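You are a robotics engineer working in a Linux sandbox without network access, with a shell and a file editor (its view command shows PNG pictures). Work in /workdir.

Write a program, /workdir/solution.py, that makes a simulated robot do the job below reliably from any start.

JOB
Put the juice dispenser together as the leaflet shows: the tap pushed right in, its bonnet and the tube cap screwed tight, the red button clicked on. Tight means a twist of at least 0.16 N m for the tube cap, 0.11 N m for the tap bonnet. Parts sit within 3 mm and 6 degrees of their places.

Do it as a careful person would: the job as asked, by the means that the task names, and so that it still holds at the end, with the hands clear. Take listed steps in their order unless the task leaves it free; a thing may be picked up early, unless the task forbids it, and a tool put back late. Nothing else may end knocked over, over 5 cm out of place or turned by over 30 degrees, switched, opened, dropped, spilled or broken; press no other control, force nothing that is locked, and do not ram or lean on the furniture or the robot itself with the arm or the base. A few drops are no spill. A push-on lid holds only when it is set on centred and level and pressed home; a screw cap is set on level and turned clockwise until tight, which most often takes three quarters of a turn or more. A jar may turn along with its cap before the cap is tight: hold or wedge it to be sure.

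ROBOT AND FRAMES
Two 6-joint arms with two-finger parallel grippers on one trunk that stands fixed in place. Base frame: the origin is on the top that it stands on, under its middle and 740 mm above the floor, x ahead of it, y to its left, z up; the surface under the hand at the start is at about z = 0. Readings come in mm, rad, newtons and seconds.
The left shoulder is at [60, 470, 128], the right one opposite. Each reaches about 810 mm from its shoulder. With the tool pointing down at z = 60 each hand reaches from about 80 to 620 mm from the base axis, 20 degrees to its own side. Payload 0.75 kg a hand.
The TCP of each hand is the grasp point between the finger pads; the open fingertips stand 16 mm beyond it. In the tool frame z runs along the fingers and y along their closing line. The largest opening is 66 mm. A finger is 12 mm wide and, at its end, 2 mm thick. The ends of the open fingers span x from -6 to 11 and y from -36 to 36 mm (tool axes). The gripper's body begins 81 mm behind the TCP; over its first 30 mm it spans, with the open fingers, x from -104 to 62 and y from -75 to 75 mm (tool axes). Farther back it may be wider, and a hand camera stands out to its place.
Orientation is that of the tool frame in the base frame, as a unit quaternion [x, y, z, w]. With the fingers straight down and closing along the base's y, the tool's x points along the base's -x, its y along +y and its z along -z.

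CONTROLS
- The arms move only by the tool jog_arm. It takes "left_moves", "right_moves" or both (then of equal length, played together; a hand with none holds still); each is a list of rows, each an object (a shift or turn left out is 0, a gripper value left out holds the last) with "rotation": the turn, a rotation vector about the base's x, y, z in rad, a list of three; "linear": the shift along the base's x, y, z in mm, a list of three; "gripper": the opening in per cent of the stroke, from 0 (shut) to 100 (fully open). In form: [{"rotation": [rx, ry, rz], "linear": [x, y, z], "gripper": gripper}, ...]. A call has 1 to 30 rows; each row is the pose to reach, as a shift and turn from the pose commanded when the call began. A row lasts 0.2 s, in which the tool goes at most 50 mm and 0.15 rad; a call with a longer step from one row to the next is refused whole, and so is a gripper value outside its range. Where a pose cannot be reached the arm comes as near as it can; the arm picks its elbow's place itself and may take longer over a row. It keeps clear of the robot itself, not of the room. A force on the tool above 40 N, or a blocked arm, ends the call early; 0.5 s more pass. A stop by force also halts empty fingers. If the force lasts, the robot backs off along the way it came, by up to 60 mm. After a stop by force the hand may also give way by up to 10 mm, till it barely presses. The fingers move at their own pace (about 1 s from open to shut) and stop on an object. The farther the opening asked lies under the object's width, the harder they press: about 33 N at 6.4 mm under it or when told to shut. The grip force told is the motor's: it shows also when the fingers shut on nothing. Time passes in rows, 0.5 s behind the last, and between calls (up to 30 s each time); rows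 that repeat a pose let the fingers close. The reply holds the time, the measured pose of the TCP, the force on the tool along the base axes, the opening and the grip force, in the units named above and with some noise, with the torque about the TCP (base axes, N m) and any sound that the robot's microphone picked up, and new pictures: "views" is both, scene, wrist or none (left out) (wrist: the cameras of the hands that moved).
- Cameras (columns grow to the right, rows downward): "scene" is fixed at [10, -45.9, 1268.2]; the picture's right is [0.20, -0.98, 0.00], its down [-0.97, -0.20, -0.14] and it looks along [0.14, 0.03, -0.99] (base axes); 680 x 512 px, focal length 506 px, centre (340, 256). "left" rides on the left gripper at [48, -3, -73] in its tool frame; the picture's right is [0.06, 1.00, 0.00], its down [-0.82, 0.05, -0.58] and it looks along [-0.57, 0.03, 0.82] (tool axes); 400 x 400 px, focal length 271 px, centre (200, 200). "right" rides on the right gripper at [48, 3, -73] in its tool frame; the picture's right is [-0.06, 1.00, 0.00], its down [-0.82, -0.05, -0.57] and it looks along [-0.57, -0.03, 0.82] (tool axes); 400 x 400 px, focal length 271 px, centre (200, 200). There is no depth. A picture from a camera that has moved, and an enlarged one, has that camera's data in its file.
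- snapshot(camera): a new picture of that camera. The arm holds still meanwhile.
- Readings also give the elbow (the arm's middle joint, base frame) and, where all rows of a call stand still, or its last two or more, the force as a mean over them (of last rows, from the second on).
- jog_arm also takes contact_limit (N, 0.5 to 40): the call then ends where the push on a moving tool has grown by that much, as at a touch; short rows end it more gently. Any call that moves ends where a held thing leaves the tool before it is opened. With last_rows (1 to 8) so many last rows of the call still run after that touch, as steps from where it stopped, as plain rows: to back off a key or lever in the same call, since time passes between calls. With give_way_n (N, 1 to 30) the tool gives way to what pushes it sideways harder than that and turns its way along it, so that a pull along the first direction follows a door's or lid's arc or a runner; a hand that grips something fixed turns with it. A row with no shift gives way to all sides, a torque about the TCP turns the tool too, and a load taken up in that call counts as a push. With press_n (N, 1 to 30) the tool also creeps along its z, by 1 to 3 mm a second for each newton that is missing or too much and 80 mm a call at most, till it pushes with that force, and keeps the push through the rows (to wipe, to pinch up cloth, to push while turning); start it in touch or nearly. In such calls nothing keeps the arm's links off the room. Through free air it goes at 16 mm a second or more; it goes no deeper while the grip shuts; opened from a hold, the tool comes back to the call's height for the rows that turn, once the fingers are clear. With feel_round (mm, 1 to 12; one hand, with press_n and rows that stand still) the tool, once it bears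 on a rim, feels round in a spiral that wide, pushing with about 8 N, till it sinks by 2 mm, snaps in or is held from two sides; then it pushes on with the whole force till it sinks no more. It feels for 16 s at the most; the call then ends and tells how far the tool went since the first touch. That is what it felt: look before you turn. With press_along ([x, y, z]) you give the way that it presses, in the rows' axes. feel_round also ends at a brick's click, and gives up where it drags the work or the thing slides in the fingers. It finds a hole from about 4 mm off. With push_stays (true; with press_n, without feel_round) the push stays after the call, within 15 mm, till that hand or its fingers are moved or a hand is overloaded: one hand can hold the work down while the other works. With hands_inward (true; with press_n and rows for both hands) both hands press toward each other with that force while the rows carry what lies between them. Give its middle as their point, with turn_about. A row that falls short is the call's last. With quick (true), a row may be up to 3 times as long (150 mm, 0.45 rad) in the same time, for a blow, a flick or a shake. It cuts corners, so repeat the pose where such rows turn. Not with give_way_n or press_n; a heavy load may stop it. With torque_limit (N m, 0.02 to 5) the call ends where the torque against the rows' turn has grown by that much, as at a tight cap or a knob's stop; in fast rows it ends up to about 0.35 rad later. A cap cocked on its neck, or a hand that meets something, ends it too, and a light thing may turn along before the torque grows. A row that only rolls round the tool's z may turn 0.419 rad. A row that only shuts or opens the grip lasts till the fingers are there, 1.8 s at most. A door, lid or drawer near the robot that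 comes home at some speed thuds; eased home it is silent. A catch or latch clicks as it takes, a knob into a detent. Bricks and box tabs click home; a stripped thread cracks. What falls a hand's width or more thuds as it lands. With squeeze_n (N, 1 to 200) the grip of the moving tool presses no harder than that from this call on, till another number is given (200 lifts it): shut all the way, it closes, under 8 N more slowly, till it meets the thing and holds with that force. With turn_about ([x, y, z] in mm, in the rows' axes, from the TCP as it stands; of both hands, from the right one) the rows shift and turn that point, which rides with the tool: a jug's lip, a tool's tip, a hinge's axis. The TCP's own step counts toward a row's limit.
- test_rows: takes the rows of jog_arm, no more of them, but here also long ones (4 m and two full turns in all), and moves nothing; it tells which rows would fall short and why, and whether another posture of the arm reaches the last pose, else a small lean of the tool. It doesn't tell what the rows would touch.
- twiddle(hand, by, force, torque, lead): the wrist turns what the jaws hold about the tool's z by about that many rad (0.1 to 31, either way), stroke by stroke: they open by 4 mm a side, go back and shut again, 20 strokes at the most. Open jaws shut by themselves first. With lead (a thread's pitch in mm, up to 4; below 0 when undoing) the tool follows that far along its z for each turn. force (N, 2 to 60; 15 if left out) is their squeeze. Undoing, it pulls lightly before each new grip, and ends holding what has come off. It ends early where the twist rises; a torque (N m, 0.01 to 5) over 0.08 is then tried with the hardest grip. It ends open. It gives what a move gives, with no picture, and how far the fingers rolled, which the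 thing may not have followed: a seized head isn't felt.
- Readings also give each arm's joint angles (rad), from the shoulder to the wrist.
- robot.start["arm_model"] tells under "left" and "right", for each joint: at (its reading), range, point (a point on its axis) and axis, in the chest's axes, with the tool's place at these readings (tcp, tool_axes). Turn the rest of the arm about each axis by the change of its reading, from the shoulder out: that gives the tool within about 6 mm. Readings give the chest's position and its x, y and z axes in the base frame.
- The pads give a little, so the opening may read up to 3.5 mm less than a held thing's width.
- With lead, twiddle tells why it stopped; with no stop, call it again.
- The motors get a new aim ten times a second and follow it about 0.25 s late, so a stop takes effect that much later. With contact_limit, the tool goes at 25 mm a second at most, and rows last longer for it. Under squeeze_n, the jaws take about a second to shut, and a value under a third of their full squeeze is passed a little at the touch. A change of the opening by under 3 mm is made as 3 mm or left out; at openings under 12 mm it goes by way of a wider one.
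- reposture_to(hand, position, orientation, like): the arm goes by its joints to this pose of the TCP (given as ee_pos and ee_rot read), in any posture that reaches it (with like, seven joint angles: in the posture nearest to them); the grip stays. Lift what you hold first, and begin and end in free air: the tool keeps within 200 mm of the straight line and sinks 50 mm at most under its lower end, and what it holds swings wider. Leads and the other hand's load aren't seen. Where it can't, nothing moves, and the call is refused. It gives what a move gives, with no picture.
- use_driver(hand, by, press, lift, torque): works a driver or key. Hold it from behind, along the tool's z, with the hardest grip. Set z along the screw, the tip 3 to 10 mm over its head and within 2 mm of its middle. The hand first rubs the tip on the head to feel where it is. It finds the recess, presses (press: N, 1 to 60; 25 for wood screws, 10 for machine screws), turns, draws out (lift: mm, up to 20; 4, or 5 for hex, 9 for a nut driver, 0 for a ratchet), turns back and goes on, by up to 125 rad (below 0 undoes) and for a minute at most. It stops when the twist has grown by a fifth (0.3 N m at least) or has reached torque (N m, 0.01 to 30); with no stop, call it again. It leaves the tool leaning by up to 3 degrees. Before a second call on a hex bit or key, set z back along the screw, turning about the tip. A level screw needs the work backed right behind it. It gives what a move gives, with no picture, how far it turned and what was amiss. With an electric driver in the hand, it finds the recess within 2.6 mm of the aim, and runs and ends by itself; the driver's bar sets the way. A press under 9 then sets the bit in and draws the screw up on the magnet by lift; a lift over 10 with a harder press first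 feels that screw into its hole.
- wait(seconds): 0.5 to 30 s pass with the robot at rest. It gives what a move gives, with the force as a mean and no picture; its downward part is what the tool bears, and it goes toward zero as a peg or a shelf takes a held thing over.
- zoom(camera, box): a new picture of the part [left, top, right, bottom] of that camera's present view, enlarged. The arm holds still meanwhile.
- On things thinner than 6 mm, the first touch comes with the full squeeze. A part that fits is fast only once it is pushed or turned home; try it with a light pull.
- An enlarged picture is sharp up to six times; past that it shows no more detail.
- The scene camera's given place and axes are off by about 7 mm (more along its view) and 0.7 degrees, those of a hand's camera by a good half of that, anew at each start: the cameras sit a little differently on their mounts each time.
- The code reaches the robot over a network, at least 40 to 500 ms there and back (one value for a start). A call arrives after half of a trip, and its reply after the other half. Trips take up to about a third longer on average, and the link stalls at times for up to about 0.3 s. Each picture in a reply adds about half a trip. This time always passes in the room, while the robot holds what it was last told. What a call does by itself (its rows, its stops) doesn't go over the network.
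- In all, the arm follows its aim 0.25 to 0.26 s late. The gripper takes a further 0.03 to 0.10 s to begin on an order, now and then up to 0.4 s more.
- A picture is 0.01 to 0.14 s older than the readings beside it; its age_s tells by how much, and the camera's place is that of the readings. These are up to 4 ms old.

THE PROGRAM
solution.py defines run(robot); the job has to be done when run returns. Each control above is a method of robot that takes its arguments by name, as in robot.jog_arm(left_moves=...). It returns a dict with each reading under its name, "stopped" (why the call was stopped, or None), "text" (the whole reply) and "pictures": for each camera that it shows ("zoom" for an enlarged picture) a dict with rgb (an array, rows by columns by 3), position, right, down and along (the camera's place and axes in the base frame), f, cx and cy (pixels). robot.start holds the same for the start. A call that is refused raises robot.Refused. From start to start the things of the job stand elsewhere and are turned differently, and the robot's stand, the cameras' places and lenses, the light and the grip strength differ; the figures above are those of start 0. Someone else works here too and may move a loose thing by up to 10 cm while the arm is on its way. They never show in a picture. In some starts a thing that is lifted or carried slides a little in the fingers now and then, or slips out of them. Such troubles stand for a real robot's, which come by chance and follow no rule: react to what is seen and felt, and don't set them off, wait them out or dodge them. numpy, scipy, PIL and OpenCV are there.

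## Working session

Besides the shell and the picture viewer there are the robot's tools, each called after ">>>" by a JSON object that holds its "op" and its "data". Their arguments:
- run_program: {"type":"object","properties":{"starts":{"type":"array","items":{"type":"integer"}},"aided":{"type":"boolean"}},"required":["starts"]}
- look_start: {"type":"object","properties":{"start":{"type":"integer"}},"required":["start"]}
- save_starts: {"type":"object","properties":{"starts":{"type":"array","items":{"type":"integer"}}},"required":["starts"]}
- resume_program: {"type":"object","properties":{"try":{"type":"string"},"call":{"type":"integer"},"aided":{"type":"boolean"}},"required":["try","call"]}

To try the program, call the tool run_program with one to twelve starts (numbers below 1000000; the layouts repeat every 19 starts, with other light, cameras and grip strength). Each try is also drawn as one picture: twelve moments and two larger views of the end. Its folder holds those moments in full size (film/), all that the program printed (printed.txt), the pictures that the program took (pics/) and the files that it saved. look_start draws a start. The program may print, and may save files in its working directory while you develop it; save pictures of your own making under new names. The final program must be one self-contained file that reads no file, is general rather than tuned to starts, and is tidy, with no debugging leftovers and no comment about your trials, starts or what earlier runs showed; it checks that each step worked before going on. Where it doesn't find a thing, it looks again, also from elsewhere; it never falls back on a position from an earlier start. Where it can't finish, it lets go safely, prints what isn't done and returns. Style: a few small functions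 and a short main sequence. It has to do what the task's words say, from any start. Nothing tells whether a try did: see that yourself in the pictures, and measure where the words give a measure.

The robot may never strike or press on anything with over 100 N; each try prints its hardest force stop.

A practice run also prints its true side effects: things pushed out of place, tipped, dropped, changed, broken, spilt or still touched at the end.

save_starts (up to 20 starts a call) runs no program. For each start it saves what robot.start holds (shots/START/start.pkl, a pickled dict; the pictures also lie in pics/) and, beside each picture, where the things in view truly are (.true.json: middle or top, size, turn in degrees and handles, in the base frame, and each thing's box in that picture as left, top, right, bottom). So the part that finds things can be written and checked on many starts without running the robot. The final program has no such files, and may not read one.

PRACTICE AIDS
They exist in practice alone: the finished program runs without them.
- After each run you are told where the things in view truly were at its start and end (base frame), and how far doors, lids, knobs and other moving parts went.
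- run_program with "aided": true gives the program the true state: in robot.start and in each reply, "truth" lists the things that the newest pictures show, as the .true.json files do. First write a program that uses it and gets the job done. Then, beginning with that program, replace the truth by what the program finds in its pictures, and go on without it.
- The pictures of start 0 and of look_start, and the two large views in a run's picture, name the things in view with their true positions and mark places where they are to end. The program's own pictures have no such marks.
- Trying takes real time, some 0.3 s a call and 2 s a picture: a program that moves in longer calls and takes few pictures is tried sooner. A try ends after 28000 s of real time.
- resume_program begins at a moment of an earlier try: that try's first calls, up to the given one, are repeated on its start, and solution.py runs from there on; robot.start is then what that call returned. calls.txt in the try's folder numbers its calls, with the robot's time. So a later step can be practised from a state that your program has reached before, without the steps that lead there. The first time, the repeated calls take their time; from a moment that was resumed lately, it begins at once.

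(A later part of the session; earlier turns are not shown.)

View /workdir/runs/085_start111/film.png

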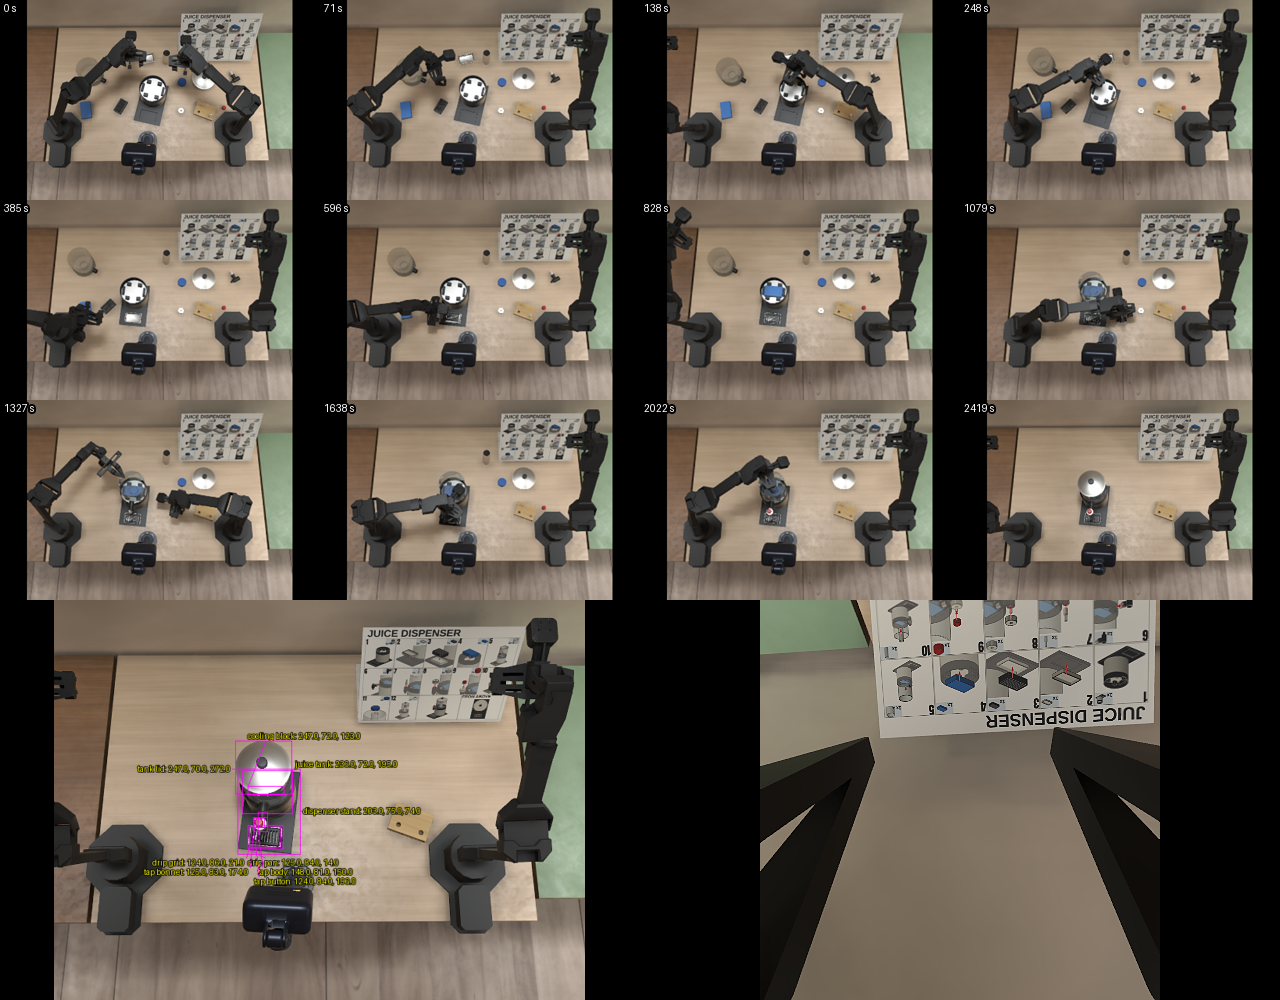

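```bash
cd /workdir/dev; ./lg 085_start111 "> fit pan" "STEP 1" | grep -v "^ \[" | cut -c1-150 | head -60; echo; ./lg 085_start111 "STEP 4" "STEP 5" | cut -c1-150 | head -50
```

```text
> fit pan #134 t277
-> fetch pan #134 t277
--> pick left pan #134 t277
 fit 21 rest ok l pan score 0.71 n 308 sur 0.6 moved [-2.2 -1.1 0.2 0.1 0. -0.3] vs truth [6.7 2.8 0.1 0.1 0.3 179.5]
 fit 22 rest ok l pan score 0.67 n 328 sur 0.8 moved [-0. -0.2 0.4 0.2 0. -0.1] vs truth [6.7 2.9 0.4 0. 0.6 179.5]
 fit 23 held ok l pan score 0.64 n 264 sur 1.8 moved [-0.6 -0.8 1.1 0.1 0.5 -0.3] vs truth [7.6 3. 0.6 -1.2 1.5 179.7]
-> insert left #144 t291
 fit 24 held ok l pan score 0.66 n 263 sur 2.4 moved [-0.4 -0.6 0.3 1.1 -0.4 0.2] vs truth [-0.7 -2.8 -3. -0.1 2.5 179.2]
 fit 25 rest ok l stand score 0.74 n 57 sur 0.8 moved [-0.2 0.3 -0.5 0.1 0. 0. ] vs truth [2.6 4. 0.2 0.3 0.1 0.2]
 fit 26 held ok l pan score 0.66 n 266 sur 1.8 moved [0.5 0.4 0.1 0.9 -0.5 0. ] vs truth [-0.5 -3.5 -2.7 -0.1 2.1 179.8]
 fit 27 rest ok l stand score 0.68 n 75 sur 1.0 moved [-0.4 -0.4 0.4 0. -0. 0.1] vs truth [2.2 3.5 0.8 0.2 0.1 0.4]
--> enter left #152 t311
--< enter True
-> release left #166 t325
-> is_seated left pan #169 t329
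 fit 28 rest ok l stand score 0.69 n 370 sur 1.1 moved [0.1 -0.1 -0.2 0.2 0.1 0.1] vs truth [2.6 3.7 0.4 0.4 0.2 0.3]
 fit 29 rest ok l pan score 0.62 n 405 sur 1.6 moved [1.4 0.8 0.2 1.8 -1.6 -0.1] vs truth [-1.3 -4.2 2.2 -2.5 -4.2 -179.6]
 fit 30 rest ok l stand score 0.76 n 368 sur 0.7 moved [-0.7 0.4 0.2 -0. -0. 0. ] vs truth [1.9 4. 0.7 0.2 0.1 0.3]
 fit 31 rest ok l pan score 0.50 n 341 sur 1.7 moved [0.6 -0.8 -1.5 -0.2 -0.5 0.2] vs truth [-1.6 -3.5 0.6 -3.1 -3.7 -179.5]
 fit 32 rest ok l stand score 0.68 n 309 sur 2.1 moved [0.3 0.5 0.5 0.4 0.4 -0.2] vs truth [2.5 4.4 0.9 0.6 0.5 0.1]
 fit 33 rest ok l pan score 0.60 n 336 sur 2.5 moved [0.1 0.8 -0.3 -0.2 -0.8 -0.3] vs truth [-1.5 -4.6 0.8 -4.2 -3.5 -179.9]
 misfit [1.9 4. 3.2 3.2]
 TRUTH pan [126.0, 81.0, 17.0] yaw 84.0 tilt 4 [6.0, 28.0] in seat [3.1 0.7 3. -0. -0. -180. ]
-< is_seated False
XXXX fit raised: the pan does not sit in its place ['fit']
> recover #178 t362
 fit 34 rest ok l stand score 0.73 n 526 sur 0.7 moved [0.3 -0. -0. -0.1 -0.2 0. ] vs truth [2.7 3.8 0.6 0.2 -0. 0.2]
 fit 35 rest ok l stand score 0.71 n 434 sur 1.0 moved [-0.1 -0.1 -0.3 0.1 0. 0.3] vs truth [2.5 3.8 0.3 0.4 0.1 0.5]
 fit 36 rest ok l pan score 0.67 n 380 sur 1.5 moved [-0.6 -0.8 1. -4.8 -0.5 0.2] vs truth [-0.8 -3.2 1.8 -4.5 3.9 -179.6]
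 fit 37 rest ok l pan score 0.54 n 438 sur 1.6 moved [0.2 0.7 -0.2 0.4 -0.8 0.2] vs truth [-0.9 -3.8 1.4 -5.7 3.4 -179.4]
 fit 38 rest ok l pan score 0.50 n 387 sur 3.5 moved [2. 2.5 0.7 0.4 -0.5 -0.2] vs truth [-2.5 -5.5 1.8 -6.2 2.8 -179.7]
=== STEP 0 fit the drip pan #202 t438
> fit pan #202 t438
-> is_seated left pan #202 t438
 fit 39 rest ok l stand score 0.70 n 436 sur 1.2 moved [-0.3 0.1 0.3 0.3 0.1 -0.2] vs truth [2.2 4. 0.8 0.6 0.3 0.2]
 fit 40 rest ok l pan score 0.70 n 364 sur 1.4 moved [-0.8 0.3 0.2 2.1 1. -0.2] vs truth [-0.7 -4.3 1.5 -4.3 -0.2 -179.8]
 fit 41 rest ok l stand score 0.74 n 350 sur 1.5 moved [0.2 0.2 0.2 -0.3 0.2 -0.1] vs truth [2.5 4.1 0.7 0.2 0.4 0.2]
 fit 42 rest ok l pan score 0.54 n 389 sur 0.7 moved [-0.3 -0.5 -0.2 -0.2 -0. 0.1] vs truth [-0.6 -3.8 1.4 -4.4 0.2 -179.7]
 fit 43 rest ok l stand score 0.70 n 288 sur 1.2 moved [-0.1 0.9 0.3 -0.1 0.1 0. ] vs truth [2.4 4.8 0.8 0.3 0.3 0.3]
 fit 44 rest ok l pan score 0.54 n 374 sur 3.4 moved [-1.2 0.1 -1.1 -0.8 -0.7 -0. ] vs truth [0.4 -4.2 0.2 -5.5 1.2 -179.8]
 misfit [0.6 4.1 3.5 3.5]
 TRUTH pan [126.0, 81.0, 17.0] yaw 84.0 tilt 4 [6.0, 28.0] in seat [3.1 0.7 3. -0. -0. -180. ]
-< is_seated False
-> fetch pan #211 t469
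--> pick left pan #211 t469
 fit 45 rest ok l pan score 0.58 n 268 sur 1.0 moved [3.3 0.3 -0.6 0.1 0.2 -0. ] vs truth [-3.7 -4.4 0.6 -4.7 0.5 -179.8]
 fit 46 rest ok l pan score 0.56 n 310 sur 1.1 moved [-0.7 -0.1 -0.3 0. -0.4 0.1] vs truth [-3. -4.3 0.3 -5.3 0.5 -179.6]
 fit 47 held ok l pan score 0.64 n 311 sur 1.2 moved [-0.4 -0.7 -0.1 -0.2 -0. -0.1] vs truth [-3.9 -3.6 0. -4.6 0.6 -179.8]
-> insert left #227 t497
 fit 48 held ok l pan score 0.61 n 293 sur 0.5 moved [-0.6 0. 0.5 0. 0.9 -0. ] vs truth [2.6 4.2 1.8 -1.5 -1. 179.8]
 fit 49 rest ok l stand score 0.73 n 91 sur 0.7 moved [-0.3 0.1 0. -0. 0. -0.1] vs truth [2.2 4.4 0.7 0.4 0.2 0.2]
 fit 50 held ok l pan score 0.61 n 293 sur 0.5 moved [0.1 0.2 -0.1 -0.1 0.2 0.1] vs truth [2.7 4.4 2. 0.2 0.4 -180. ]
 fit 51 rest ok l stand score 0.85 n 105 sur 0.7 moved [0.1 0.1 0.2 -0. 0. -0.1] vs truth [2.5 4.5 0.9 0.3 0.2 0.1]
--> enter left #235 t516
--< enter True
-> release left #254 t534
-> is_seated left pan #257 t538
 fit 52 rest ok l stand score 0.72 n 355 sur 1.0 moved [0.1 0.4 0.1 -0.1 0.1 -0.1] vs truth [2.5 4.7 0.7 0.3 0.3 0.2]
 fit 53 rest ok l pan score 0.52 n 318 sur 2.1 moved [2.9 -0.2 -3. -0.4 1. -0.2] vs truth [-0.3 4.5 -0.4 2.5 1.7 -179.5]
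 fit 54 rest ok l stand score 0.77 n 327 sur 1.0 moved [-0.7 -0.4 -0.4 0.1 -0.1 0. ] vs truth [1.9 4.1 0.4 0.4 0.2 0.2]

=== STEP 4 fit the tank #354 t729
> fetch tank #354 t729
-> pick left tank #354 t729
 fit 84 rest FAIL l tank score 0.04 n 318 sur 2.6 moved [-7.8 -13.7 -0.1 -0. 0. -0.2] vs truth [-31.6 -86.8 -0.1 0. -0. -6.5]
XXXX pick raised: the tank is not where it was ['pick', 'seize', 'spot']
> recover #356 t734
 fit 85 rest ok l stand score 0.77 n 514 sur 0.5 moved [-0.2 -0.3 -0.1 0. -0.1 0. ] vs truth [2.2 4.1 0.5 0.4 0.1 0.2]
 fit 86 rest ok l stand score 0.70 n 395 sur 0.8 moved [0.5 -0.1 -0.3 0.2 -0. -0.1] vs truth [2.6 4. 0.3 0.6 0.2 0.1]
 fit 87 rest FAIL l tank score 0.05 n 430 sur 3.7 moved [-14.1 -2.6 -2.6 0.2 3. 0. ] vs truth [-36.7 -75. -2.6 0.4 2.9 -6.3]
 fit 88 rest FAIL l tank score 0.09 n 397 sur 0.8 moved [1. 2.4 1.6 0.4 0.2 -0. ] vs truth [-21.1 -71.8 1.7 0.4 0.1 -6.3]
 fit 89 rest FAIL l tank score 0.09 n 473 sur 1.9 moved [5.2 4.1 3.1 0.5 -0.9 -0.3] vs truth [-16.8 -70.5 3.1 0.5 -0.9 -6.6]
-> find tank #378 t794
--> search #390 t830
 search tank [446.1 371.6 0.7] yaw -28 err [5.8 -3.4 0.7]
=== STEP 4 fit the tank #390 t830
> fetch tank #390 t830
-> pick left tank #390 t830
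 fit 90 rest ok l tank score 0.32 n 327 sur 0.7 moved [1.1 -0.7 0.1 0.1 -0.2 -0.2] vs truth [7.7 -1. 0.7 0.2 -0.3 -0.5]
 fit 91 rest ok l tank score 0.31 n 360 sur 0.6 moved [-0.3 0.2 0.4 -0. 0.1 0. ] vs truth [7.5 -0.9 1.1 0.2 -0.2 -0.5]
 fit 92 held ok l tank score 0.30 n 311 sur 1.7 moved [1. -0.9 -0.9 -0.7 -0.6 0.5] vs truth [6.9 -2. -0.6 -0.9 0.2 -0.5]
 [0.21, 0.3, 0.3, 0.25, 0.23, 0.25]
> insert left #400 t847
 !! #401 STOP: stopped in row 7 (left hand): the held thing left the tool; the commanded pose is now the measured one | stopped in row 7 (left hand): 
XXXX insert raised: stopped in row 7 (left hand): the held thing left the tool; the commanded pose is now the measured one ['insert', 'travel', 'follo
> recover #401 t851
 fit 93 rest ok l stand score 0.73 n 465 sur 0.6 moved [-0.3 0.2 -0.2 -0.1 -0.1 0.1] vs truth [2.3 4.2 0.2 0.4 0. 0.2]
 fit 94 rest ok l stand score 0.73 n 425 sur 0.9 moved [-0.4 0. -0.4 0.2 0.1 -0.1] vs truth [1.9 4.3 -0. 0.7 0.2 0.1]
 fit 95 rest FAIL l tank score 0.04 n 459 sur 2.9 moved [5.3 9.7 3.5 -0.8 -0.2 1. ] vs truth [25. 86.6 140. -0.3 1.8 -12.1]
 fit 96 rest FAIL l tank score 0.06 n 383 sur 3.3 moved [7.5 -7.3 -3.5 2.8 4.5 4.3] vs truth [23.1 69.6 132.8 3.9 6.1 -8.8]
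 fit 97 rest FAIL l tank score 0.03 n 490 sur 2.8 moved [-5.5 -7.7 -4.6 -0. 1.4 1.1] vs truth [10.3 72.1 132.1 0.7 3.3 -11.9]
-> find tank #422 t898
--> search #433 t929
 search tank [342.3 199.7 0.5] yaw -47 err [4.9 -4.8 -2.5]
=== STEP 4 fit the tank #433 t929
> fetch tank #433 t929
-> pick left tank #433 t929
 fit 98 rest ok l tank score 0.33 n 334 sur 3.2 moved [-0.7 -1.3 -0.4 -1. 0.4 7.9] vs truth [6. -1.6 -2.9 -1. 0.5 1.7]
 fit 99 rest ok l tank score 0.30 n 370 sur 0.3 moved [0. 0.4 -0.2 0. 0. -1.3] vs truth [6. -1.2 -3.1 -1. 0.5 0.4]
 fit 100 held ok l tank score 0.35 n 287 sur 1.3 moved [1.4 -2.6 -14.4 -1.5 -0.9 -0.8] vs truth [5.6 -3.4 -18. -2.5 0.6 -0. ]
 [0.15, 0.28, 0.27, 0.3, 0.35, 0.3]
> insert left #442 t947
 fit 101 rest ok r stand score 0.65 n 375 sur 1.6 moved [-0.2 -0.5 0.1 -0.4 0.3 -0.1] vs truth [1.9 3.9 0.3 0.2 0.4 0.1]
 fit 102 rest ok r tank score 0.41 n 463 sur 4.1 moved [-3. -1.1 16.5 -0.9 0.8 0.3] vs truth [0.8 3.4 -0.9 -0.1 1.1 -0.3]
 fit 103 rest ok r stand score 0.66 n 372 sur 0.5 moved [-0.1 -0. 0. -0.1 0.1 -0.1] vs truth [2.1 4.3 0.2 0.4 0.2 0. ]
 fit 104 rest ok r tank score 0.48 n 430 sur 1.9 moved [-0. 0.2 1.7 0.2 -0.5 0. ] vs truth [1.3 3.7 -0.1 0.1 0.6 -0.3]
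 fit 105 rest ok r stand score 0.65 n 358 sur 0.7 moved [-0.6 0. 0.3 -0. 0.2 -0. ] vs truth [1.7 4.1 0.4 0.4 0.3 0.1]
 fit 106 rest ok r tank score 0.40 n 461 sur 1.9 moved [0. 0.2 1.4 0.3 -0.3 0.2] vs truth [1.6 3.7 0.6 0.3 0.5 -0.1]
 line_up tank [-2.8 -1.1 54.7 -0.3 0.4 0.7] true [-1.4 -2. 55. 0. 0. 1. ]
-> enter left #452 t979
-< enter True
```

```bash
cd /workdir/dev; ./lg 085_start112 "STEP 0" "> fit pan" | grep -v "^ \[" | grep "^>\|stand\|STEP" | cut -c1-110 | head -70; ./lg 085_start111 "#39[0-9] " "#404" all | cut -c1-160
```

```text
=== STEP 0 fit the drip pan #57 t154
> move_aside grid #57 t154
> move_aside tap #80 t222
> move_aside cap #102 t261
> drag left stand #125 t298
 fit 27 rest ok l stand score 0.60 n 225 sur 0.5 moved [0.7 0.2 -0.5 0. 0.1 0.1] vs truth [-0.5 -4.6 0.5 0.2 0
 fit 28 rest ok l stand score 0.68 n 590 sur 1.0 moved [1.6 -5.3 -0.3 0.2 0.1 2. ] vs truth [-0.2 -5.2 0.2 0.2
> drag left stand #147 t327
 fit 29 rest ok l stand score 0.60 n 221 sur 0.6 moved [-0.2 -0.3 -0.4 -0.1 0.1 0.1] vs truth [-0.4 -5.5 -0.1 
 fit 30 rest ok l stand score 0.66 n 578 sur 0.9 moved [4.3 -3.5 -0.2 0.2 0.1 -1.6] vs truth [0.6 -4.2 -0.2 0.
> drag left stand #175 t361
 fit 31 rest ok l stand score 0.60 n 217 sur 0.4 moved [-0.2 -0. -0.1 -0.1 0.1 0.2] vs truth [0.4 -4.2 -0.3 0.
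 fit 32 rest ok l stand score 0.69 n 591 sur 0.8 moved [1.1 -4.3 0. 0.2 0.1 0.8] vs truth [1. -4.3 -0.3 0.2 0.
> drag left stand #197 t389
 fit 33 rest ok l stand score 0.70 n 185 sur 0.5 moved [0.2 0.2 0. -0.1 -0.2 -0.1] vs truth [1.2 -4.1 -0.3 0.1
 fit 34 rest ok l stand score 0.69 n 605 sur 0.7 moved [1.2 -2.5 0.1 0.2 0.1 -1.6] vs truth [0.2 -4.7 -0.2 0.2
> drag left stand #215 t413
 fit 35 rest ok l stand score 0.69 n 185 sur 0.7 moved [0.4 -0.1 0.2 -0.2 -0.1 0. ] vs truth [0.6 -4.8 -0. -0.
 fit 36 rest ok l stand score 0.70 n 607 sur 0.9 moved [1.3 2.6 0.2 0.2 0.2 -2.5] vs truth [-0.3 -4.4 0.2 0.2 
> drag left stand #234 t439
 fit 37 rest ok l stand score 0.68 n 185 sur 1.2 moved [0.5 -0.3 0. -0.3 -0.3 0. ] vs truth [0.2 -4.6 0.2 -0.1
 fit 38 rest ok l stand score 0.67 n 589 sur 0.8 moved [-0.9 -3.1 -0.3 0.2 -0. -2.4] vs truth [0.8 -5. -0.1 0.
> drag left stand #254 t466
 fit 39 rest ok l stand score 0.68 n 172 sur 0.9 moved [-0.1 -0.1 -0. -0.3 0. 0.2] vs truth [0.7 -5.1 -0.1 -0.
 fit 40 rest ok l stand score 0.69 n 626 sur 0.7 moved [1.7 -1.5 -0. 0.2 0.1 -0.3] vs truth [-0.6 -4.8 -0.1 0.
> drag left stand #275 t494
 fit 41 rest ok l stand score 0.66 n 183 sur 0.8 moved [0.2 -0.3 0.1 -0.3 -0. 0. ] vs truth [-0.3 -5.1 -0. -0.
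 fit 42 rest ok l stand score 0.68 n 619 sur 0.6 moved [-0.4 -1.7 -0.1 0.2 0.1 -1.1] vs truth [0.2 -4.5 -0.1 0
> drag left stand #298 t523
 fit 43 rest ok l stand score 0.61 n 193 sur 0.9 moved [0.6 -0.1 -0.1 -0.3 -0. 0.3] vs truth [0.9 -4.5 -0.2 -0
 fit 44 rest ok l stand score 0.65 n 611 sur 0.6 moved [-2.5 -1.9 0. 0.1 -0.1 -1.7] vs truth [0.5 -5. -0.2 0.1
> drag left stand #319 t551
 fit 45 rest ok l stand score 0.63 n 188 sur 0.6 moved [0. 0.4 0. -0.2 0. 0. ] vs truth [0.5 -4.6 -0.1 -0.1 -0
 fit 46 rest ok l stand score 0.64 n 626 sur 0.5 moved [0.5 -1.2 0.1 0.1 -0.1 -0.7] vs truth [1. -5.3 0. 0.1 -
> drag left stand #341 t580
 fit 47 rest ok l stand score 0.63 n 180 sur 0.9 moved [0.7 0.3 -0.1 0. -0.3 0.4] vs truth [1.8 -4.9 -0. 0.1 -
 fit 48 rest ok l stand score 0.66 n 650 sur 0.7 moved [-2.8 -4.6 0. 0.1 -0. -2. ] vs truth [0.4 -5.4 -0. 0.1 
> drag left stand #362 t608
 fit 49 rest ok l stand score 0.67 n 176 sur 0.7 moved [-0.7 -0. 0.3 -0. 0.2 -0.7] vs truth [-0.2 -5.4 0.2 0.1
 fit 50 rest ok l stand score 0.68 n 677 sur 0.9 moved [0.8 -3. -0. 0.2 0.2 -0.2] vs truth [0.1 -4.9 0.2 0.2 0
> recover #383 t635
 fit 51 rest ok l stand score 0.62 n 518 sur 0.8 moved [0.5 0.2 0.2 0.1 -0.2 0.2] vs truth [0.5 -4.7 0.3 0.3 -
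 fit 52 rest ok l stand score 0.67 n 452 sur 0.8 moved [-0.5 0.9 0.3 0.1 0.2 0.1] vs truth [-0. -4.1 0.4 0.3 0
=== STEP 0 fit the drip pan #397 t677
> move_aside tank #397 t677
> drag left stand #419 t711
 fit 58 rest ok l stand score 0.69 n 191 sur 0.9 moved [-0.7 -0.6 0.2 -0.3 0.1 -0.7] vs truth [-0.7 -4.7 0.6 0
 fit 59 rest ok l stand score 0.69 n 653 sur 1.1 moved [0.3 -1.2 -0.1 0.2 0.3 -0.5] vs truth [-0.1 -5. 0.5 0.2
> drag left stand #440 t739
 fit 60 rest ok l stand score 0.67 n 201 sur 0.6 moved [0. -0. 0.2 -0.2 0. -0.2] vs truth [-0.1 -5. 0.6 0. 0.3
 fit 61 rest ok l stand score 0.70 n 638 sur 1.1 moved [-4. -3.1 -0.1 0.2 0.2 -1.8] vs truth [-0.5 -5. 0.6 0.2
> drag left stand #472 t777
 fit 62 rest ok l stand score 0.67 n 203 sur 0.7 moved [-0.5 -0. 0. -0.2 0.1 -0.2] vs truth [-1. -5. 0.6 0. 0.
 fit 63 rest ok l stand score 0.67 n 631 sur 1.1 moved [-1.4 -4.9 -0.2 0.2 0.2 -2.9] vs truth [1. -5. 0.4 0.2 
> drag left stand #504 t816
 fit 64 rest ok l stand score 0.65 n 210 sur 0.6 moved [-0.4 -0.2 -0. -0.2 0.1 -0. ] vs truth [0.6 -5.2 0.4 0.
 fit 65 rest ok l stand score 0.65 n 641 sur 0.9 moved [-0.3 -3.7 -0.2 0.2 0.2 -2. ] vs truth [0.8 -4.5 0.2 0.
> drag left stand #531 t850
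 fit 66 rest ok l stand score 0.68 n 205 sur 0.7 moved [-0.3 -0.2 0.1 -0.1 0.2 -0.2] vs truth [0.5 -4.6 0.3 0.
 fit 67 rest ok l stand score 0.67 n 631 sur 0.8 moved [-0. -0.5 -0.3 0.2 0.2 -2.3] vs truth [1.9 -4.1 0.1 0.1
> drag left stand #558 t883
 fit 68 rest ok l stand score 0.66 n 285 sur 0.7 moved [0.3 -0.4 -0.4 -0.2 -0.1 -0.1] vs truth [2.2 -4.5 -0.3 
 fit 69 rest ok l stand score 0.70 n 617 sur 1.1 moved [-7.8 -0.3 0.1 0.2 0.1 3.3] vs truth [1.7 -3.8 -0.2 0.2
> drag left stand #580 t912
 fit 70 rest ok l stand score 0.67 n 232 sur 0.3 moved [-0.8 0. 0.1 -0.1 0. -0.2] vs truth [0.9 -3.8 -0.1 0.2 
 fit 71 rest ok l stand score 0.65 n 643 sur 0.9 moved [-4.7 3.6 -0. 0.1 0.2 -2.6] vs truth [2. -3.5 -0.1 0.1 
 . #390 t830 jog_ l 8 [354. 470.1 491.2] F [3. 0. 6.] M [0.05, 0.16, 0.03] gap 65.6 lead 58 
 . follow err [1. -0.1 1. ] bias [0.1 2. 2. ]
--> search #390 t830
 search tank [446.1 371.6 0.7] yaw -28 err [5.8 -3.4 0.7]
> withdraw left #390 t830
> withdraw right #390 t830
=== STEP 4 fit the tank #390 t830
> fetch tank #390 t830
-> pick left tank #390 t830
 . #391 t838 jog_ l 12 g25 [419.5 314.3 176. ] F [1. -0. 3.] M [0.03, 0.19, 0.08] gap 25.6 lead 364 
 . follow err [-2. 0.4 -3.4] bias [-0.9 2.2 0.2]
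 . #392 snapshot left
 fit 90 rest ok l tank score 0.32 n 327 sur 0.7 moved [1.1 -0.7 0.1 0.1 -0.2 -0.2] vs truth [7.7 -1. 0.7 0.2 -0.3 -0.5]
 . #393 t840 jog_ l 4 [417. 314.2 144. ] F [0. -1. 4.] M [0.09, 0.16, 0.0] gap 25.6 lead 33 
 . follow err [0.4 -0.6 -1.5] bias [-0.8 1.9 -0.5]
 . #394 t841 jog_ l 1 [417.9 314. 138. ] F [1. -1. 3.] M [0.1, 0.16, -0.03] gap 25.6 lead 7 
 . settle 1 [-0.5 -0.4 -0.4 -0.4 -0.1 0. ]
 . #395 snapshot left
 fit 91 rest ok l tank score 0.31 n 360 sur 0.6 moved [-0.3 0.2 0.4 -0. 0.1 0. ] vs truth [7.5 -0.9 1.1 0.2 -0.2 -0.5]
 . #396 t843 jog_ l 3 [417.7 313.8 117.1] F [1. -0. 3.] M [0.12, 0.19, -0.03] gap 25.6 lead 23 
 . follow err [-0.3 0.1 0.9] bias [-0.9 2. -0.1]
 . #397 t844 jog_ l 1 [417.4 314. 113.7] F [0. -0. 2.] M [0.11, 0.18, -0.01] gap 25.6 lead 6 
 . settle 1 [0.1 -0.1 -0.7 -0.2 0.1 -0. ]
 . #398 t845 jog_ l 1 g0 [417.4 313.9 112.6] F [-0. 1. 2.] M [0.03, -0.11, -0.06] gap 3.2 lead 4 
 . #399 t847 jog_ l 5 [415.4 314.5 149.1] F [1. -0. -6.] M [-0.22, -0.09, 0.04] gap 3.2 lead 33 
 . follow err [2. -0.6 3.4] bias [0.1 1.7 1.6]
 . #400 snapshot left
 fit 92 held ok l tank score 0.30 n 311 sur 1.7 moved [1. -0.9 -0.9 -0.7 -0.6 0.5] vs truth [6.9 -2. -0.6 -0.9 0.2 -0.5]
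 [0.21, 0.3, 0.3, 0.25, 0.23, 0.25]
> insert left #400 t847
 . #401 t851 jog_ l 18 [353.2 210. 252. ] F [-0. -0. 1.] M [0.05, 0.01, -0.01] gap 0.0 lead 149 
 !! #401 STOP: stopped in row 7 (left hand): the held thing left the tool; the commanded pose is now the measured one | stopped in row 7 (left hand): the held t
XXXX insert raised: stopped in row 7 (left hand): the held thing left the tool; the commanded pose is now the measured one ['insert', 'travel', 'follow', 'jog']
> recover #401 t851
 . #402 t852 jog_ l 1 [353.2 210. 252. ] F [0. 0. 1.] M [0.05, 0.02, -0.01] gap 0.0 lead 10 
 . #403 t853 jog_ l 1 g12 [353.2 210. 252. ] F [-2. 1. -0.] M [0.08, -0.03, 0.0] gap 12.0 lead 10 
-> withdraw left #403 t853
```

```bash
cd /workdir/dev; ./lg 085_start112 "drag left stand #175" "drag left stand #215" all | cut -c1-130; for p in grid pan block tube lid; do grep -h -B1 "TRUTH $p" ../runs/0{7,8}*/log.txt | grep -v "^--" | paste - - | grep misfit | sed 's/TRUTH.*in seat/true/; s/  */ /g' | cut -c1-70 | awk -v p=$p '{print p,$0}' | tail -22 | paste - -; done
```

```text
> drag left stand #175 t361
 . #176 t365 jog_ l 5 g26 [449.1 36.8 193.8] F [-6. 6. -2.] M [0.11, 0.06, 0.0] gap 26.0 lead 143 
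 . follow err [-0.9 2.6 -1.3] bias [-0.3 0.3 2.2]
 . #177 snapshot left
 fit 31 rest ok l stand score 0.60 n 217 sur 0.4 moved [-0.2 -0. -0.1 -0.1 0.1 0.2] vs truth [0.4 -4.2 -0.3 0.1 0.2 0.4]
 . #178 t368 jog_ l 5 [448.8 38.6 157.2] F [8. -9. 2.] M [0.17, 0.05, 0.0] gap 26.0 lead 50 
 . follow err [-0.3 0.5 0.2] bias [-0.5 0.6 2.2]
 . #179 t369 jog_ l 1 [448.4 39.1 153.4] F [9. -8. 1.] M [0.15, 0.06, 0.03] gap 26.0 lead 29 
 . settle 1 [0.1 -0.1 -1. -0.5 -0. -0.2]
 . #180 t370 jog_ l 1 g0 [448.3 39.1 152.4] F [5. -5. 0.] M [-0.02, 0.12, -0.19] gap 5.7 lead 26 
 . #181 t371 jog_ l 1 [448.2 39.1 152.4] F [15. -14. -1.] M [0.2, 0.17, -0.09] gap 5.5 lead 26 
 . #182 t372 jog_ l 1 [444.3 41.2 152.3] F [16. -15. -0.] M [0.02, 0.16, -0.23] gap 5.7 lead 26 
 . #183 t373 jog_ l 1 [442.4 42.2 152.5] F [16. -14. 0.] M [-0.36, 0.01, -0.23] gap 5.7 lead 27 
 . #184 t374 jog_ l 1 [439.9 43. 152.4] F [17. -15. 1.] M [-0.17, 0.15, -0.33] gap 5.7 lead 28 
 . #185 t375 jog_ l 1 [436.6 44. 152.4] F [17. -12. 0.] M [0.01, 0.26, -0.35] gap 5.7 lead 30 
 . #186 t376 jog_ l 1 [434.8 44.3 152.2] F [18. -11. -0.] M [-0.07, 0.19, -0.34] gap 5.9 lead 32 
 . #187 t377 jog_ l 1 [432.6 44.9 152.4] F [17. -10. -1.] M [0.01, 0.27, -0.39] gap 6.1 lead 36 
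 . #188 t378 jog_ l 1 [431.1 44.9 152.3] F [16. -4. 0.] M [-0.28, -0.09, -0.25] gap 6.1 lead 40 
 . #189 t379 jog_ l 1 [426.8 43.6 152.4] F [10. 1. 1.] M [-0.12, -0.12, -0.22] gap 5.7 lead 42 
 . #190 t380 jog_ l 1 [426.8 43.5 152.4] F [17. -7. 0.] M [0.16, 0.14, -0.17] gap 5.7 lead 48 
 . #191 t381 jog_ l 1 [425.2 42.7 152.5] F [16. -3. 0.] M [-0.06, -0.06, -0.1] gap 5.7 lead 53 
 . #192 t384 jog_ l 9 [423.8 43.4 152.6] F [-4. 4. -1.] M [-0.44, 0.02, -0.19] gap 5.7 lead 58 
 . #193 t385 jog_ l 1 g26 [423.9 43.1 152.7] F [-0. 1. -1.] M [0.15, 0.04, -0.02] gap 25.6 lead 18 
 . #194 t387 jog_ l 5 [424. 43.6 197.6] F [1. -2. -2.] M [-0.17, -0.1, 0.0] gap 25.6 lead 27 
 . follow err [-0.1 -0.5 0.1] bias [-0.5 0.3 2.3]
 . #195 t389 jog_ l 5 g66 [413.3 142.6 255.2] F [2. -1. -2.] M [-0.17, -0.07, -0.02] gap 65.7 lead 103 
 . follow err [-1.1 0.7 -2.2] bias [-1.1 0.7 1.1]
 . #196 snapshot left
 . #197 snapshot left
 fit 32 rest ok l stand score 0.69 n 591 sur 0.8 moved [1.1 -4.3 0. 0.2 0.1 0.8] vs truth [1. -4.3 -0.3 0.2 0.1 0.1]
> drag left stand #197 t389
 . #198 t393 jog_ l 6 g26 [539.9 120. 193.7] F [-8. 6. -2.] M [0.16, 0.09, -0.01] gap 25.6 lead 154 
 . follow err [-1.2 -2.7 -0.8] bias [-1.7 -0.7 0.7]
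 . #199 snapshot left
 fit 33 rest ok l stand score 0.70 n 185 sur 0.5 moved [0.2 0.2 0. -0.1 -0.2 -0.1] vs truth [1.2 -4.1 -0.3 0.1 -0. -0.1]
 . #200 t396 jog_ l 5 [540.2 116.9 157.3] F [10. -6. 2.] M [0.12, 0.12, 0.03] gap 25.6 lead 49 
 . follow err [-1. 0.5 0.4] bias [-2.2 -0.3 0.9]
 . #201 t397 jog_ l 1 [539.7 117.1 152.2] F [10. -7. 2.] M [0.16, 0.17, -0.01] gap 25.6 lead 30 
 . settle 1 [-0.5 0.3 0.5 -0.5 0.2 -0.4]
 . #202 t399 jog_ l 1 g0 [538.6 116.3 150.4] F [10. -8. 2.] M [0.17, 0.14, 0.2] gap 5.7 lead 29 
 . #203 t400 jog_ l 1 [537.8 118.1 150.5] F [17. -11. -2.] M [-0.16, 0.07, 0.02] gap 5.7 lead 28 
 . #204 t401 jog_ l 1 [534.3 123.4 150.8] F [18. -11. -2.] M [0.05, 0.07, 0.26] gap 5.7 lead 30 
 . #205 t402 jog_ l 1 [532.8 125.5 150.8] F [19. -10. -2.] M [0.04, 0.2, 0.16] gap 5.7 lead 32 
 . #206 t403 jog_ l 1 [532.5 125.8 150.8] F [19. -7. -2.] M [-0.03, 0.16, 0.04] gap 5.7 lead 35 
 . #207 t404 jog_ l 1 [532.2 126.1 150.4] F [17. -5. -2.] M [-0.21, 0.14, -0.09] gap 5.7 lead 41 
 . #208 t404 jog_ l 1 [530.9 126.9 150.6] F [19. -4. -3.] M [-0.18, 0.23, -0.11] gap 5.7 lead 46 
 . #209 t406 jog_ l 1 [530.4 127.4 150.5] F [18. -2. -3.] M [-0.3, 0.1, -0.18] gap 5.7 lead 53 
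 . #210 t408 jog_ l 9 [530. 128.1 150.7] F [-1. 0. -1.] M [-0.12, 0.16, -0.19] gap 5.7 lead 61 
 . #211 t409 jog_ l 1 g26 [532. 130.5 151.8] F [-6. 5. -0.] M [-0.14, -0.08, -0.02] gap 25.6 lead 17 
 . #212 t411 jog_ l 5 [530.6 129.4 196.5] F [-8. 6. -5.] M [-0.09, -0.15, -0.01] gap 25.6 lead 29 
 . follow err [1.3 1.1 0.3] bias [-1.5 0.3 1. ]
 . #213 t413 jog_ l 5 g66 [418.8 137. 241.6] F [6. -6. 1.] M [-0.1, -0.15, 0.02] gap 65.7 lead 116 
 . follow err [0.4 1.2 2. ] bias [-1.3 0.9 2. ]
 . #214 snapshot left
 . #215 snapshot left
 fit 34 rest ok l stand score 0.69 n 605 sur 0.7 moved [1.2 -2.5 0.1 0.2 0.1 -1.6] vs truth [0.2 -4.7 -0.2 0.2 0.1 0.4]
grid  misfit [1. 0.8 0.8]	 true [ -0. -0.2 0. 0. 0. 180. ]	grid  misfit [ 1.5 -0.1 1.1]	 true [-0.1 -1.5 0. 0. 0. 1. ]
grid  misfit [ 2.4 -1.7 1.1]	 true [ 0. 1.7 0. -0. -0. -180. ]	grid  misfit [0.7 0.4 0.7]	 true [ 0. 0. 0. 0. 0. -1.]
grid  misfit [4.8 1.2 1. ]	 true [ -1. 0. 0. -0. -0. -180.]	grid  misfit [1.3 0.4 1.2]	 true [ -1. 0. 0. -0. -0. -180.]
grid  misfit [0.5 0.1 0.6]	 true [ 1. -1. 0. 0. 0. -0.]	grid  misfit [4.3 4.8 8.6]	 true [ 3.1 -0.8 6.5 0. 0. -0. ]
grid  misfit [4.1 5.2 7.9]	 true [ 3.1 -0.8 6.5 0. 0. -0. ]	grid  misfit [0.6 0.4 1.7]	 true [ 0. 0. 0. 0. 0. -1.]
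grid  misfit [1.4 0.2 0.9]	 true [1. 0. 0. 0. 0. 0.]	grid  misfit [ 0.7 -0.2 1.8]	 true [ -1. 0.1 0. 0. 0. 179. ]
grid  misfit [ 0.9 -0.7 2.1]	 true [ 0. -1. 0. 0. 0. 179.]	grid  misfit [1.6 1. 0.9 0.9]	 true [ 1. 1. 0. 0. 0. 180.]
grid  misfit [1.7 0.9 1.2 1.3]	 true [ 1. -0. 0. -0. -0. -179.]	grid  misfit [ 2.7 -1.4 0.8 1.2]	 true [-0.9 1.1 0. 0. 0. 0. ]
grid  misfit [ 1.9 -3. 1. 1.1]	 true [ 0. 0. 0. -0. -0. -179.]	grid  misfit [ 1.6 -0.5 0.3 0.4]	 true [ 0. 1. 0. -0. -0. -180.]
grid  misfit [ 1.4 -1.2 0.7 0.7]	 true [ 1. 0.1 0. 0. 0. -1. ]	grid  misfit [ 2.9 -0.1 1.1 1.1]	 true [ -1. 1. 0. -0. -0. -180.]
grid  misfit [2.6 0.2 1. 1.6]	 true [ -0.9 -1.1 0. -0. -0. -180. ]	grid  misfit [ 2.1 -1.1 1.2 1.3]	 true [ 1. 0.1 0. 0. 0. 180. ]
pan  misfit [0.1 1.1 1.4]	 true [-2.6 0.2 0. 0. 0. 0. ]	pan  misfit [ 1. -1.2 0.6]	 true [ 0.8 -1.2 0. 0. 0. 0. ]
pan  misfit [1.6 0.7 2.6]	 true [ 0.9 -1.4 1. 0. 0. 180. ]	pan  misfit [ 1.8 -0.2 1.4]	 true [-0.2 -0.5 0. 0. 0. 0. ]
pan  misfit [ 1.8 -0.5 1.7]	 true [ 1.9 -0.4 0. -0. -0. -180. ]	pan  misfit [0.8 0.8 1.1]	 true [-1. 0.8 0. 0. 0. -1. ]
pan  misfit [1.6 1.5 0.4]	 true [ -0.7 -0.2 0. 0. 0. 180. ]	pan  misfit [ 1.3 -0.5 1.2]	 true [ 0.9 -1.4 0. -0. -0. -179. ]
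pan  misfit [1.2 0.4 0.7]	 true [ 2.4 0.8 1. 0. 0. 180. ]	pan  misfit [ 0.4 -1.2 1.1]	 true [0.3 0.8 0. 0. 0. 1. ]
pan  misfit [0.2 0.6 1. ]	 true [-0.2 -0.6 0. 0. 0. 0. ]	pan  misfit [0.4 1.2 0.7]	 true [ 2.1 -1.2 0. 0. 0. 1. ]
pan  misfit [ 0.9 -0.6 1.6 1.6]	 true [ 0. -0.2 0. -0. -0. -180. ]	pan  misfit [ 0.7 -0.1 1.2 1.3]	 true [ 1. -1.2 0. 0. 0. 1. ]
pan  misfit [0.3 0.5 0.9 1. ]	 true [ 1.5 -0.5 0. 0. 0. 0. ]	pan  misfit [0.6 1.1 1. 1. ]	 true [1.3 0.8 0. 0. 0. 0. ]
pan  misfit [0.3 0.4 0.4 0.4]	 true [ 2.4 -0.2 0. -0. -0. -180. ]	pan  misfit [1.7 0.7 1.3 1.3]	 true [ -0.4 -0.2 0. 0. 0. 180. ]
pan  misfit [1.9 4. 3.2 3.2]	 true [ 3.1 0.7 3. -0. -0. -180. ]	pan  misfit [0.6 4.1 3.5 3.5]	 true [ 3.1 0.7 3. -0. -0. -180. ]
pan  misfit [ 1.1 -0.8 0.9 1.3]	 true [ 1.1 0.5 0. 0. 0. -1. ]	pan  misfit [ 0.2 -0.2 0.9 0.9]	 true [ 1.7 0.7 0. -0. -0. -179. ]
block  misfit [ 0.9 -1.5 0.4]	 true [-1.3 -0.9 0. 0. 0. 0. ]	block  misfit [ 1. -1.2 0.6]	 true [ -0.5 -1. 0. 0. 0. 180. ]
block  misfit [ 0.7 -1. 0.4]	 true [ 0.4 0.7 0. 0. 0. -1. ]	block  misfit [ 0.4 -0.3 0.4]	 true [ 0. -0.3 0. 0. 0. 1. ]
block  misfit [ 0.8 -1.4 0.4]	 true [ 0.2 -1.1 0. -0. -0. -180. ]	block  misfit [ 0.6 -0.7 0.1]	 true [ -0.7 -1.2 0. -0. -0. -179. ]
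block  misfit [ 1.2 -1.5 0.6]	 true [ 0. -1.3 0. 0. 0. 179. ]	block  misfit [ 1.5 -1.2 0.3]	 true [ 1.5 -1.3 0. 0. 0. -0. ]
block  misfit [ 1.1 -1.1 0.3]	 true [-1.4 0.8 0. 0. 0. -0. ]	block  misfit [ 0.8 -0.9 0.1]	 true [ 2.1 1.1 0. 0. 0. 180. ]
block  misfit [ 1. -1.4 0.7]	 true [ 1.2 0.7 0. -0. -0. -180. ]	block  misfit [ 0.8 -1.3 0.3]	 true [ -1.4 0.1 0. 0. 0. 179. ]
block  misfit [ 1.3 -1.3 0.7]	 true [ -1.3 -0.3 0. -0. -0. -179. ]	block  misfit [ 0.9 -1.2 0.4 0.4]	 true [ 0. -0.3 0. -0. -0. -180. ]
block  misfit [ 1. -1.3 0.3 0.3]	 true [ 0. -1.3 0. 0. 0. 0. ]	block  misfit [ 1. -1.5 0.1 0.2]	 true [-1. -1.1 0. 0. 0. 0. ]
block  misfit [ 0.4 -0.7 0.3 0.3]	 true [ 0.2 -0.3 0. 0. 0. 1. ]	block  misfit [ 0.5 -1.3 0.3 0.3]	 true [ -1.1 -0.3 0. -0. -0. -180. ]
block  misfit [ 1. -1.1 0.1 0.5]	 true [-1.2 -0.3 0. 0. 0. 1. ]	block  misfit [ 1. -0.7 0.1 0.4]	 true [-0.6 -0.1 0. 0. 0. 1. ]
block  misfit [ 0.2 -1.3 0.1 0.1]	 true [-0.8 -0.2 0. 0. 0. 0. ]	
tube  misfit [ 1.2 -1.7 0.4]	 true [ 0.2 0.7 0. 0. 0. 133. ]	tube  misfit [0.2 0.9 0.3]	 true [ 1.2 0.8 0. 0. 0. -4. ]
tube  misfit [ 1.6 -0.7 0.4]	 true [ 0.2 -0.3 0. 0. 0. -61. ]	tube  misfit [ 0.3 -0.4 0.3]	 true [ 0.2 -0.3 0. 0. 0. 45. ]
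tube  misfit [2.2 0.1 0.9]	 true [ 0.4 0.7 0. 0. 0. 72. ]	tube  misfit [ 3.3 -0.3 0.4]	 true [ -0.6 -0.3 0. 0. 0. -25. ]
tube  misfit [ 1.1 -0.6 0.5 0.5]	 true [ -0.2 0.7 0. -0. -0. -120. ]	tube  misfit [ 1.9 -2. 0.6 0.6]	 true [ -0.4 0.7 0. 0. 0. -10. ]
tube  misfit [0.8 0.1 0.4 0.4]	 true [ 0.6 -0.3 0. 0. 0. 121. ]	tube  misfit [ 1.9 -0.6 0.4 0.4]	 true [ 0.6 -0.3 0. 0. 0. -24. ]
tube  misfit [ 1.9 -0.5 0.6 0.6]	 true [ 0.2 -0.3 0. 0. 0. 31. ]	tube  misfit [ 1. -0.5 0.5 0.5]	 true [ 0.2 -0.3 0. 0. 0. 126. ]
tube  misfit [ 0.9 -0.2 0.2 0.2]	 true [ -1.1 -0.4 0. 0. 0. 102. ]	tube  misfit [0.7 0.4 0.1 0.1]	 true [ 0. -0.3 0. -0. -0. -166. ]
lid  misfit [ 1.2 -0.1 0.2]	 true [ 0.8 -0.3 1. 0. 0. 59. ]	lid  misfit [2.4 1. 0.3]	 true [ 0.3 -1.3 1. 0. 0. 21. ]
lid  misfit [ 1.7 -0.1 0.3 0.3]	 true [ 0. -0.3 1. -0. -0. -159. ]	lid  misfit [0.7 0.9 0.5 0.5]	 true [ -0.2 -0.3 1. 0. 0. 154. ]
lid  misfit [2. 0.2 0.5 0.5]	 true [ 0. 0.7 1. 0. 0. 119. ]	lid  misfit [2.9 0. 0.5 0.5]	 true [ 1. -0.2 1. 0. 0. -21. ]
lid  misfit [2.5 0.2 0. 0. ]	 true [ -0.8 -0.3 1. 0. 0. 134. ]	lid  misfit [1.1 0.2 0.4 0.4]	 true [ 0.8 -0.2 1. 0. 0. 139. ]
lid  misfit [1.2 0.7 0.3 0.3]	 true [ -0.2 -0.3 1. -0. -0. -101. ]	
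```

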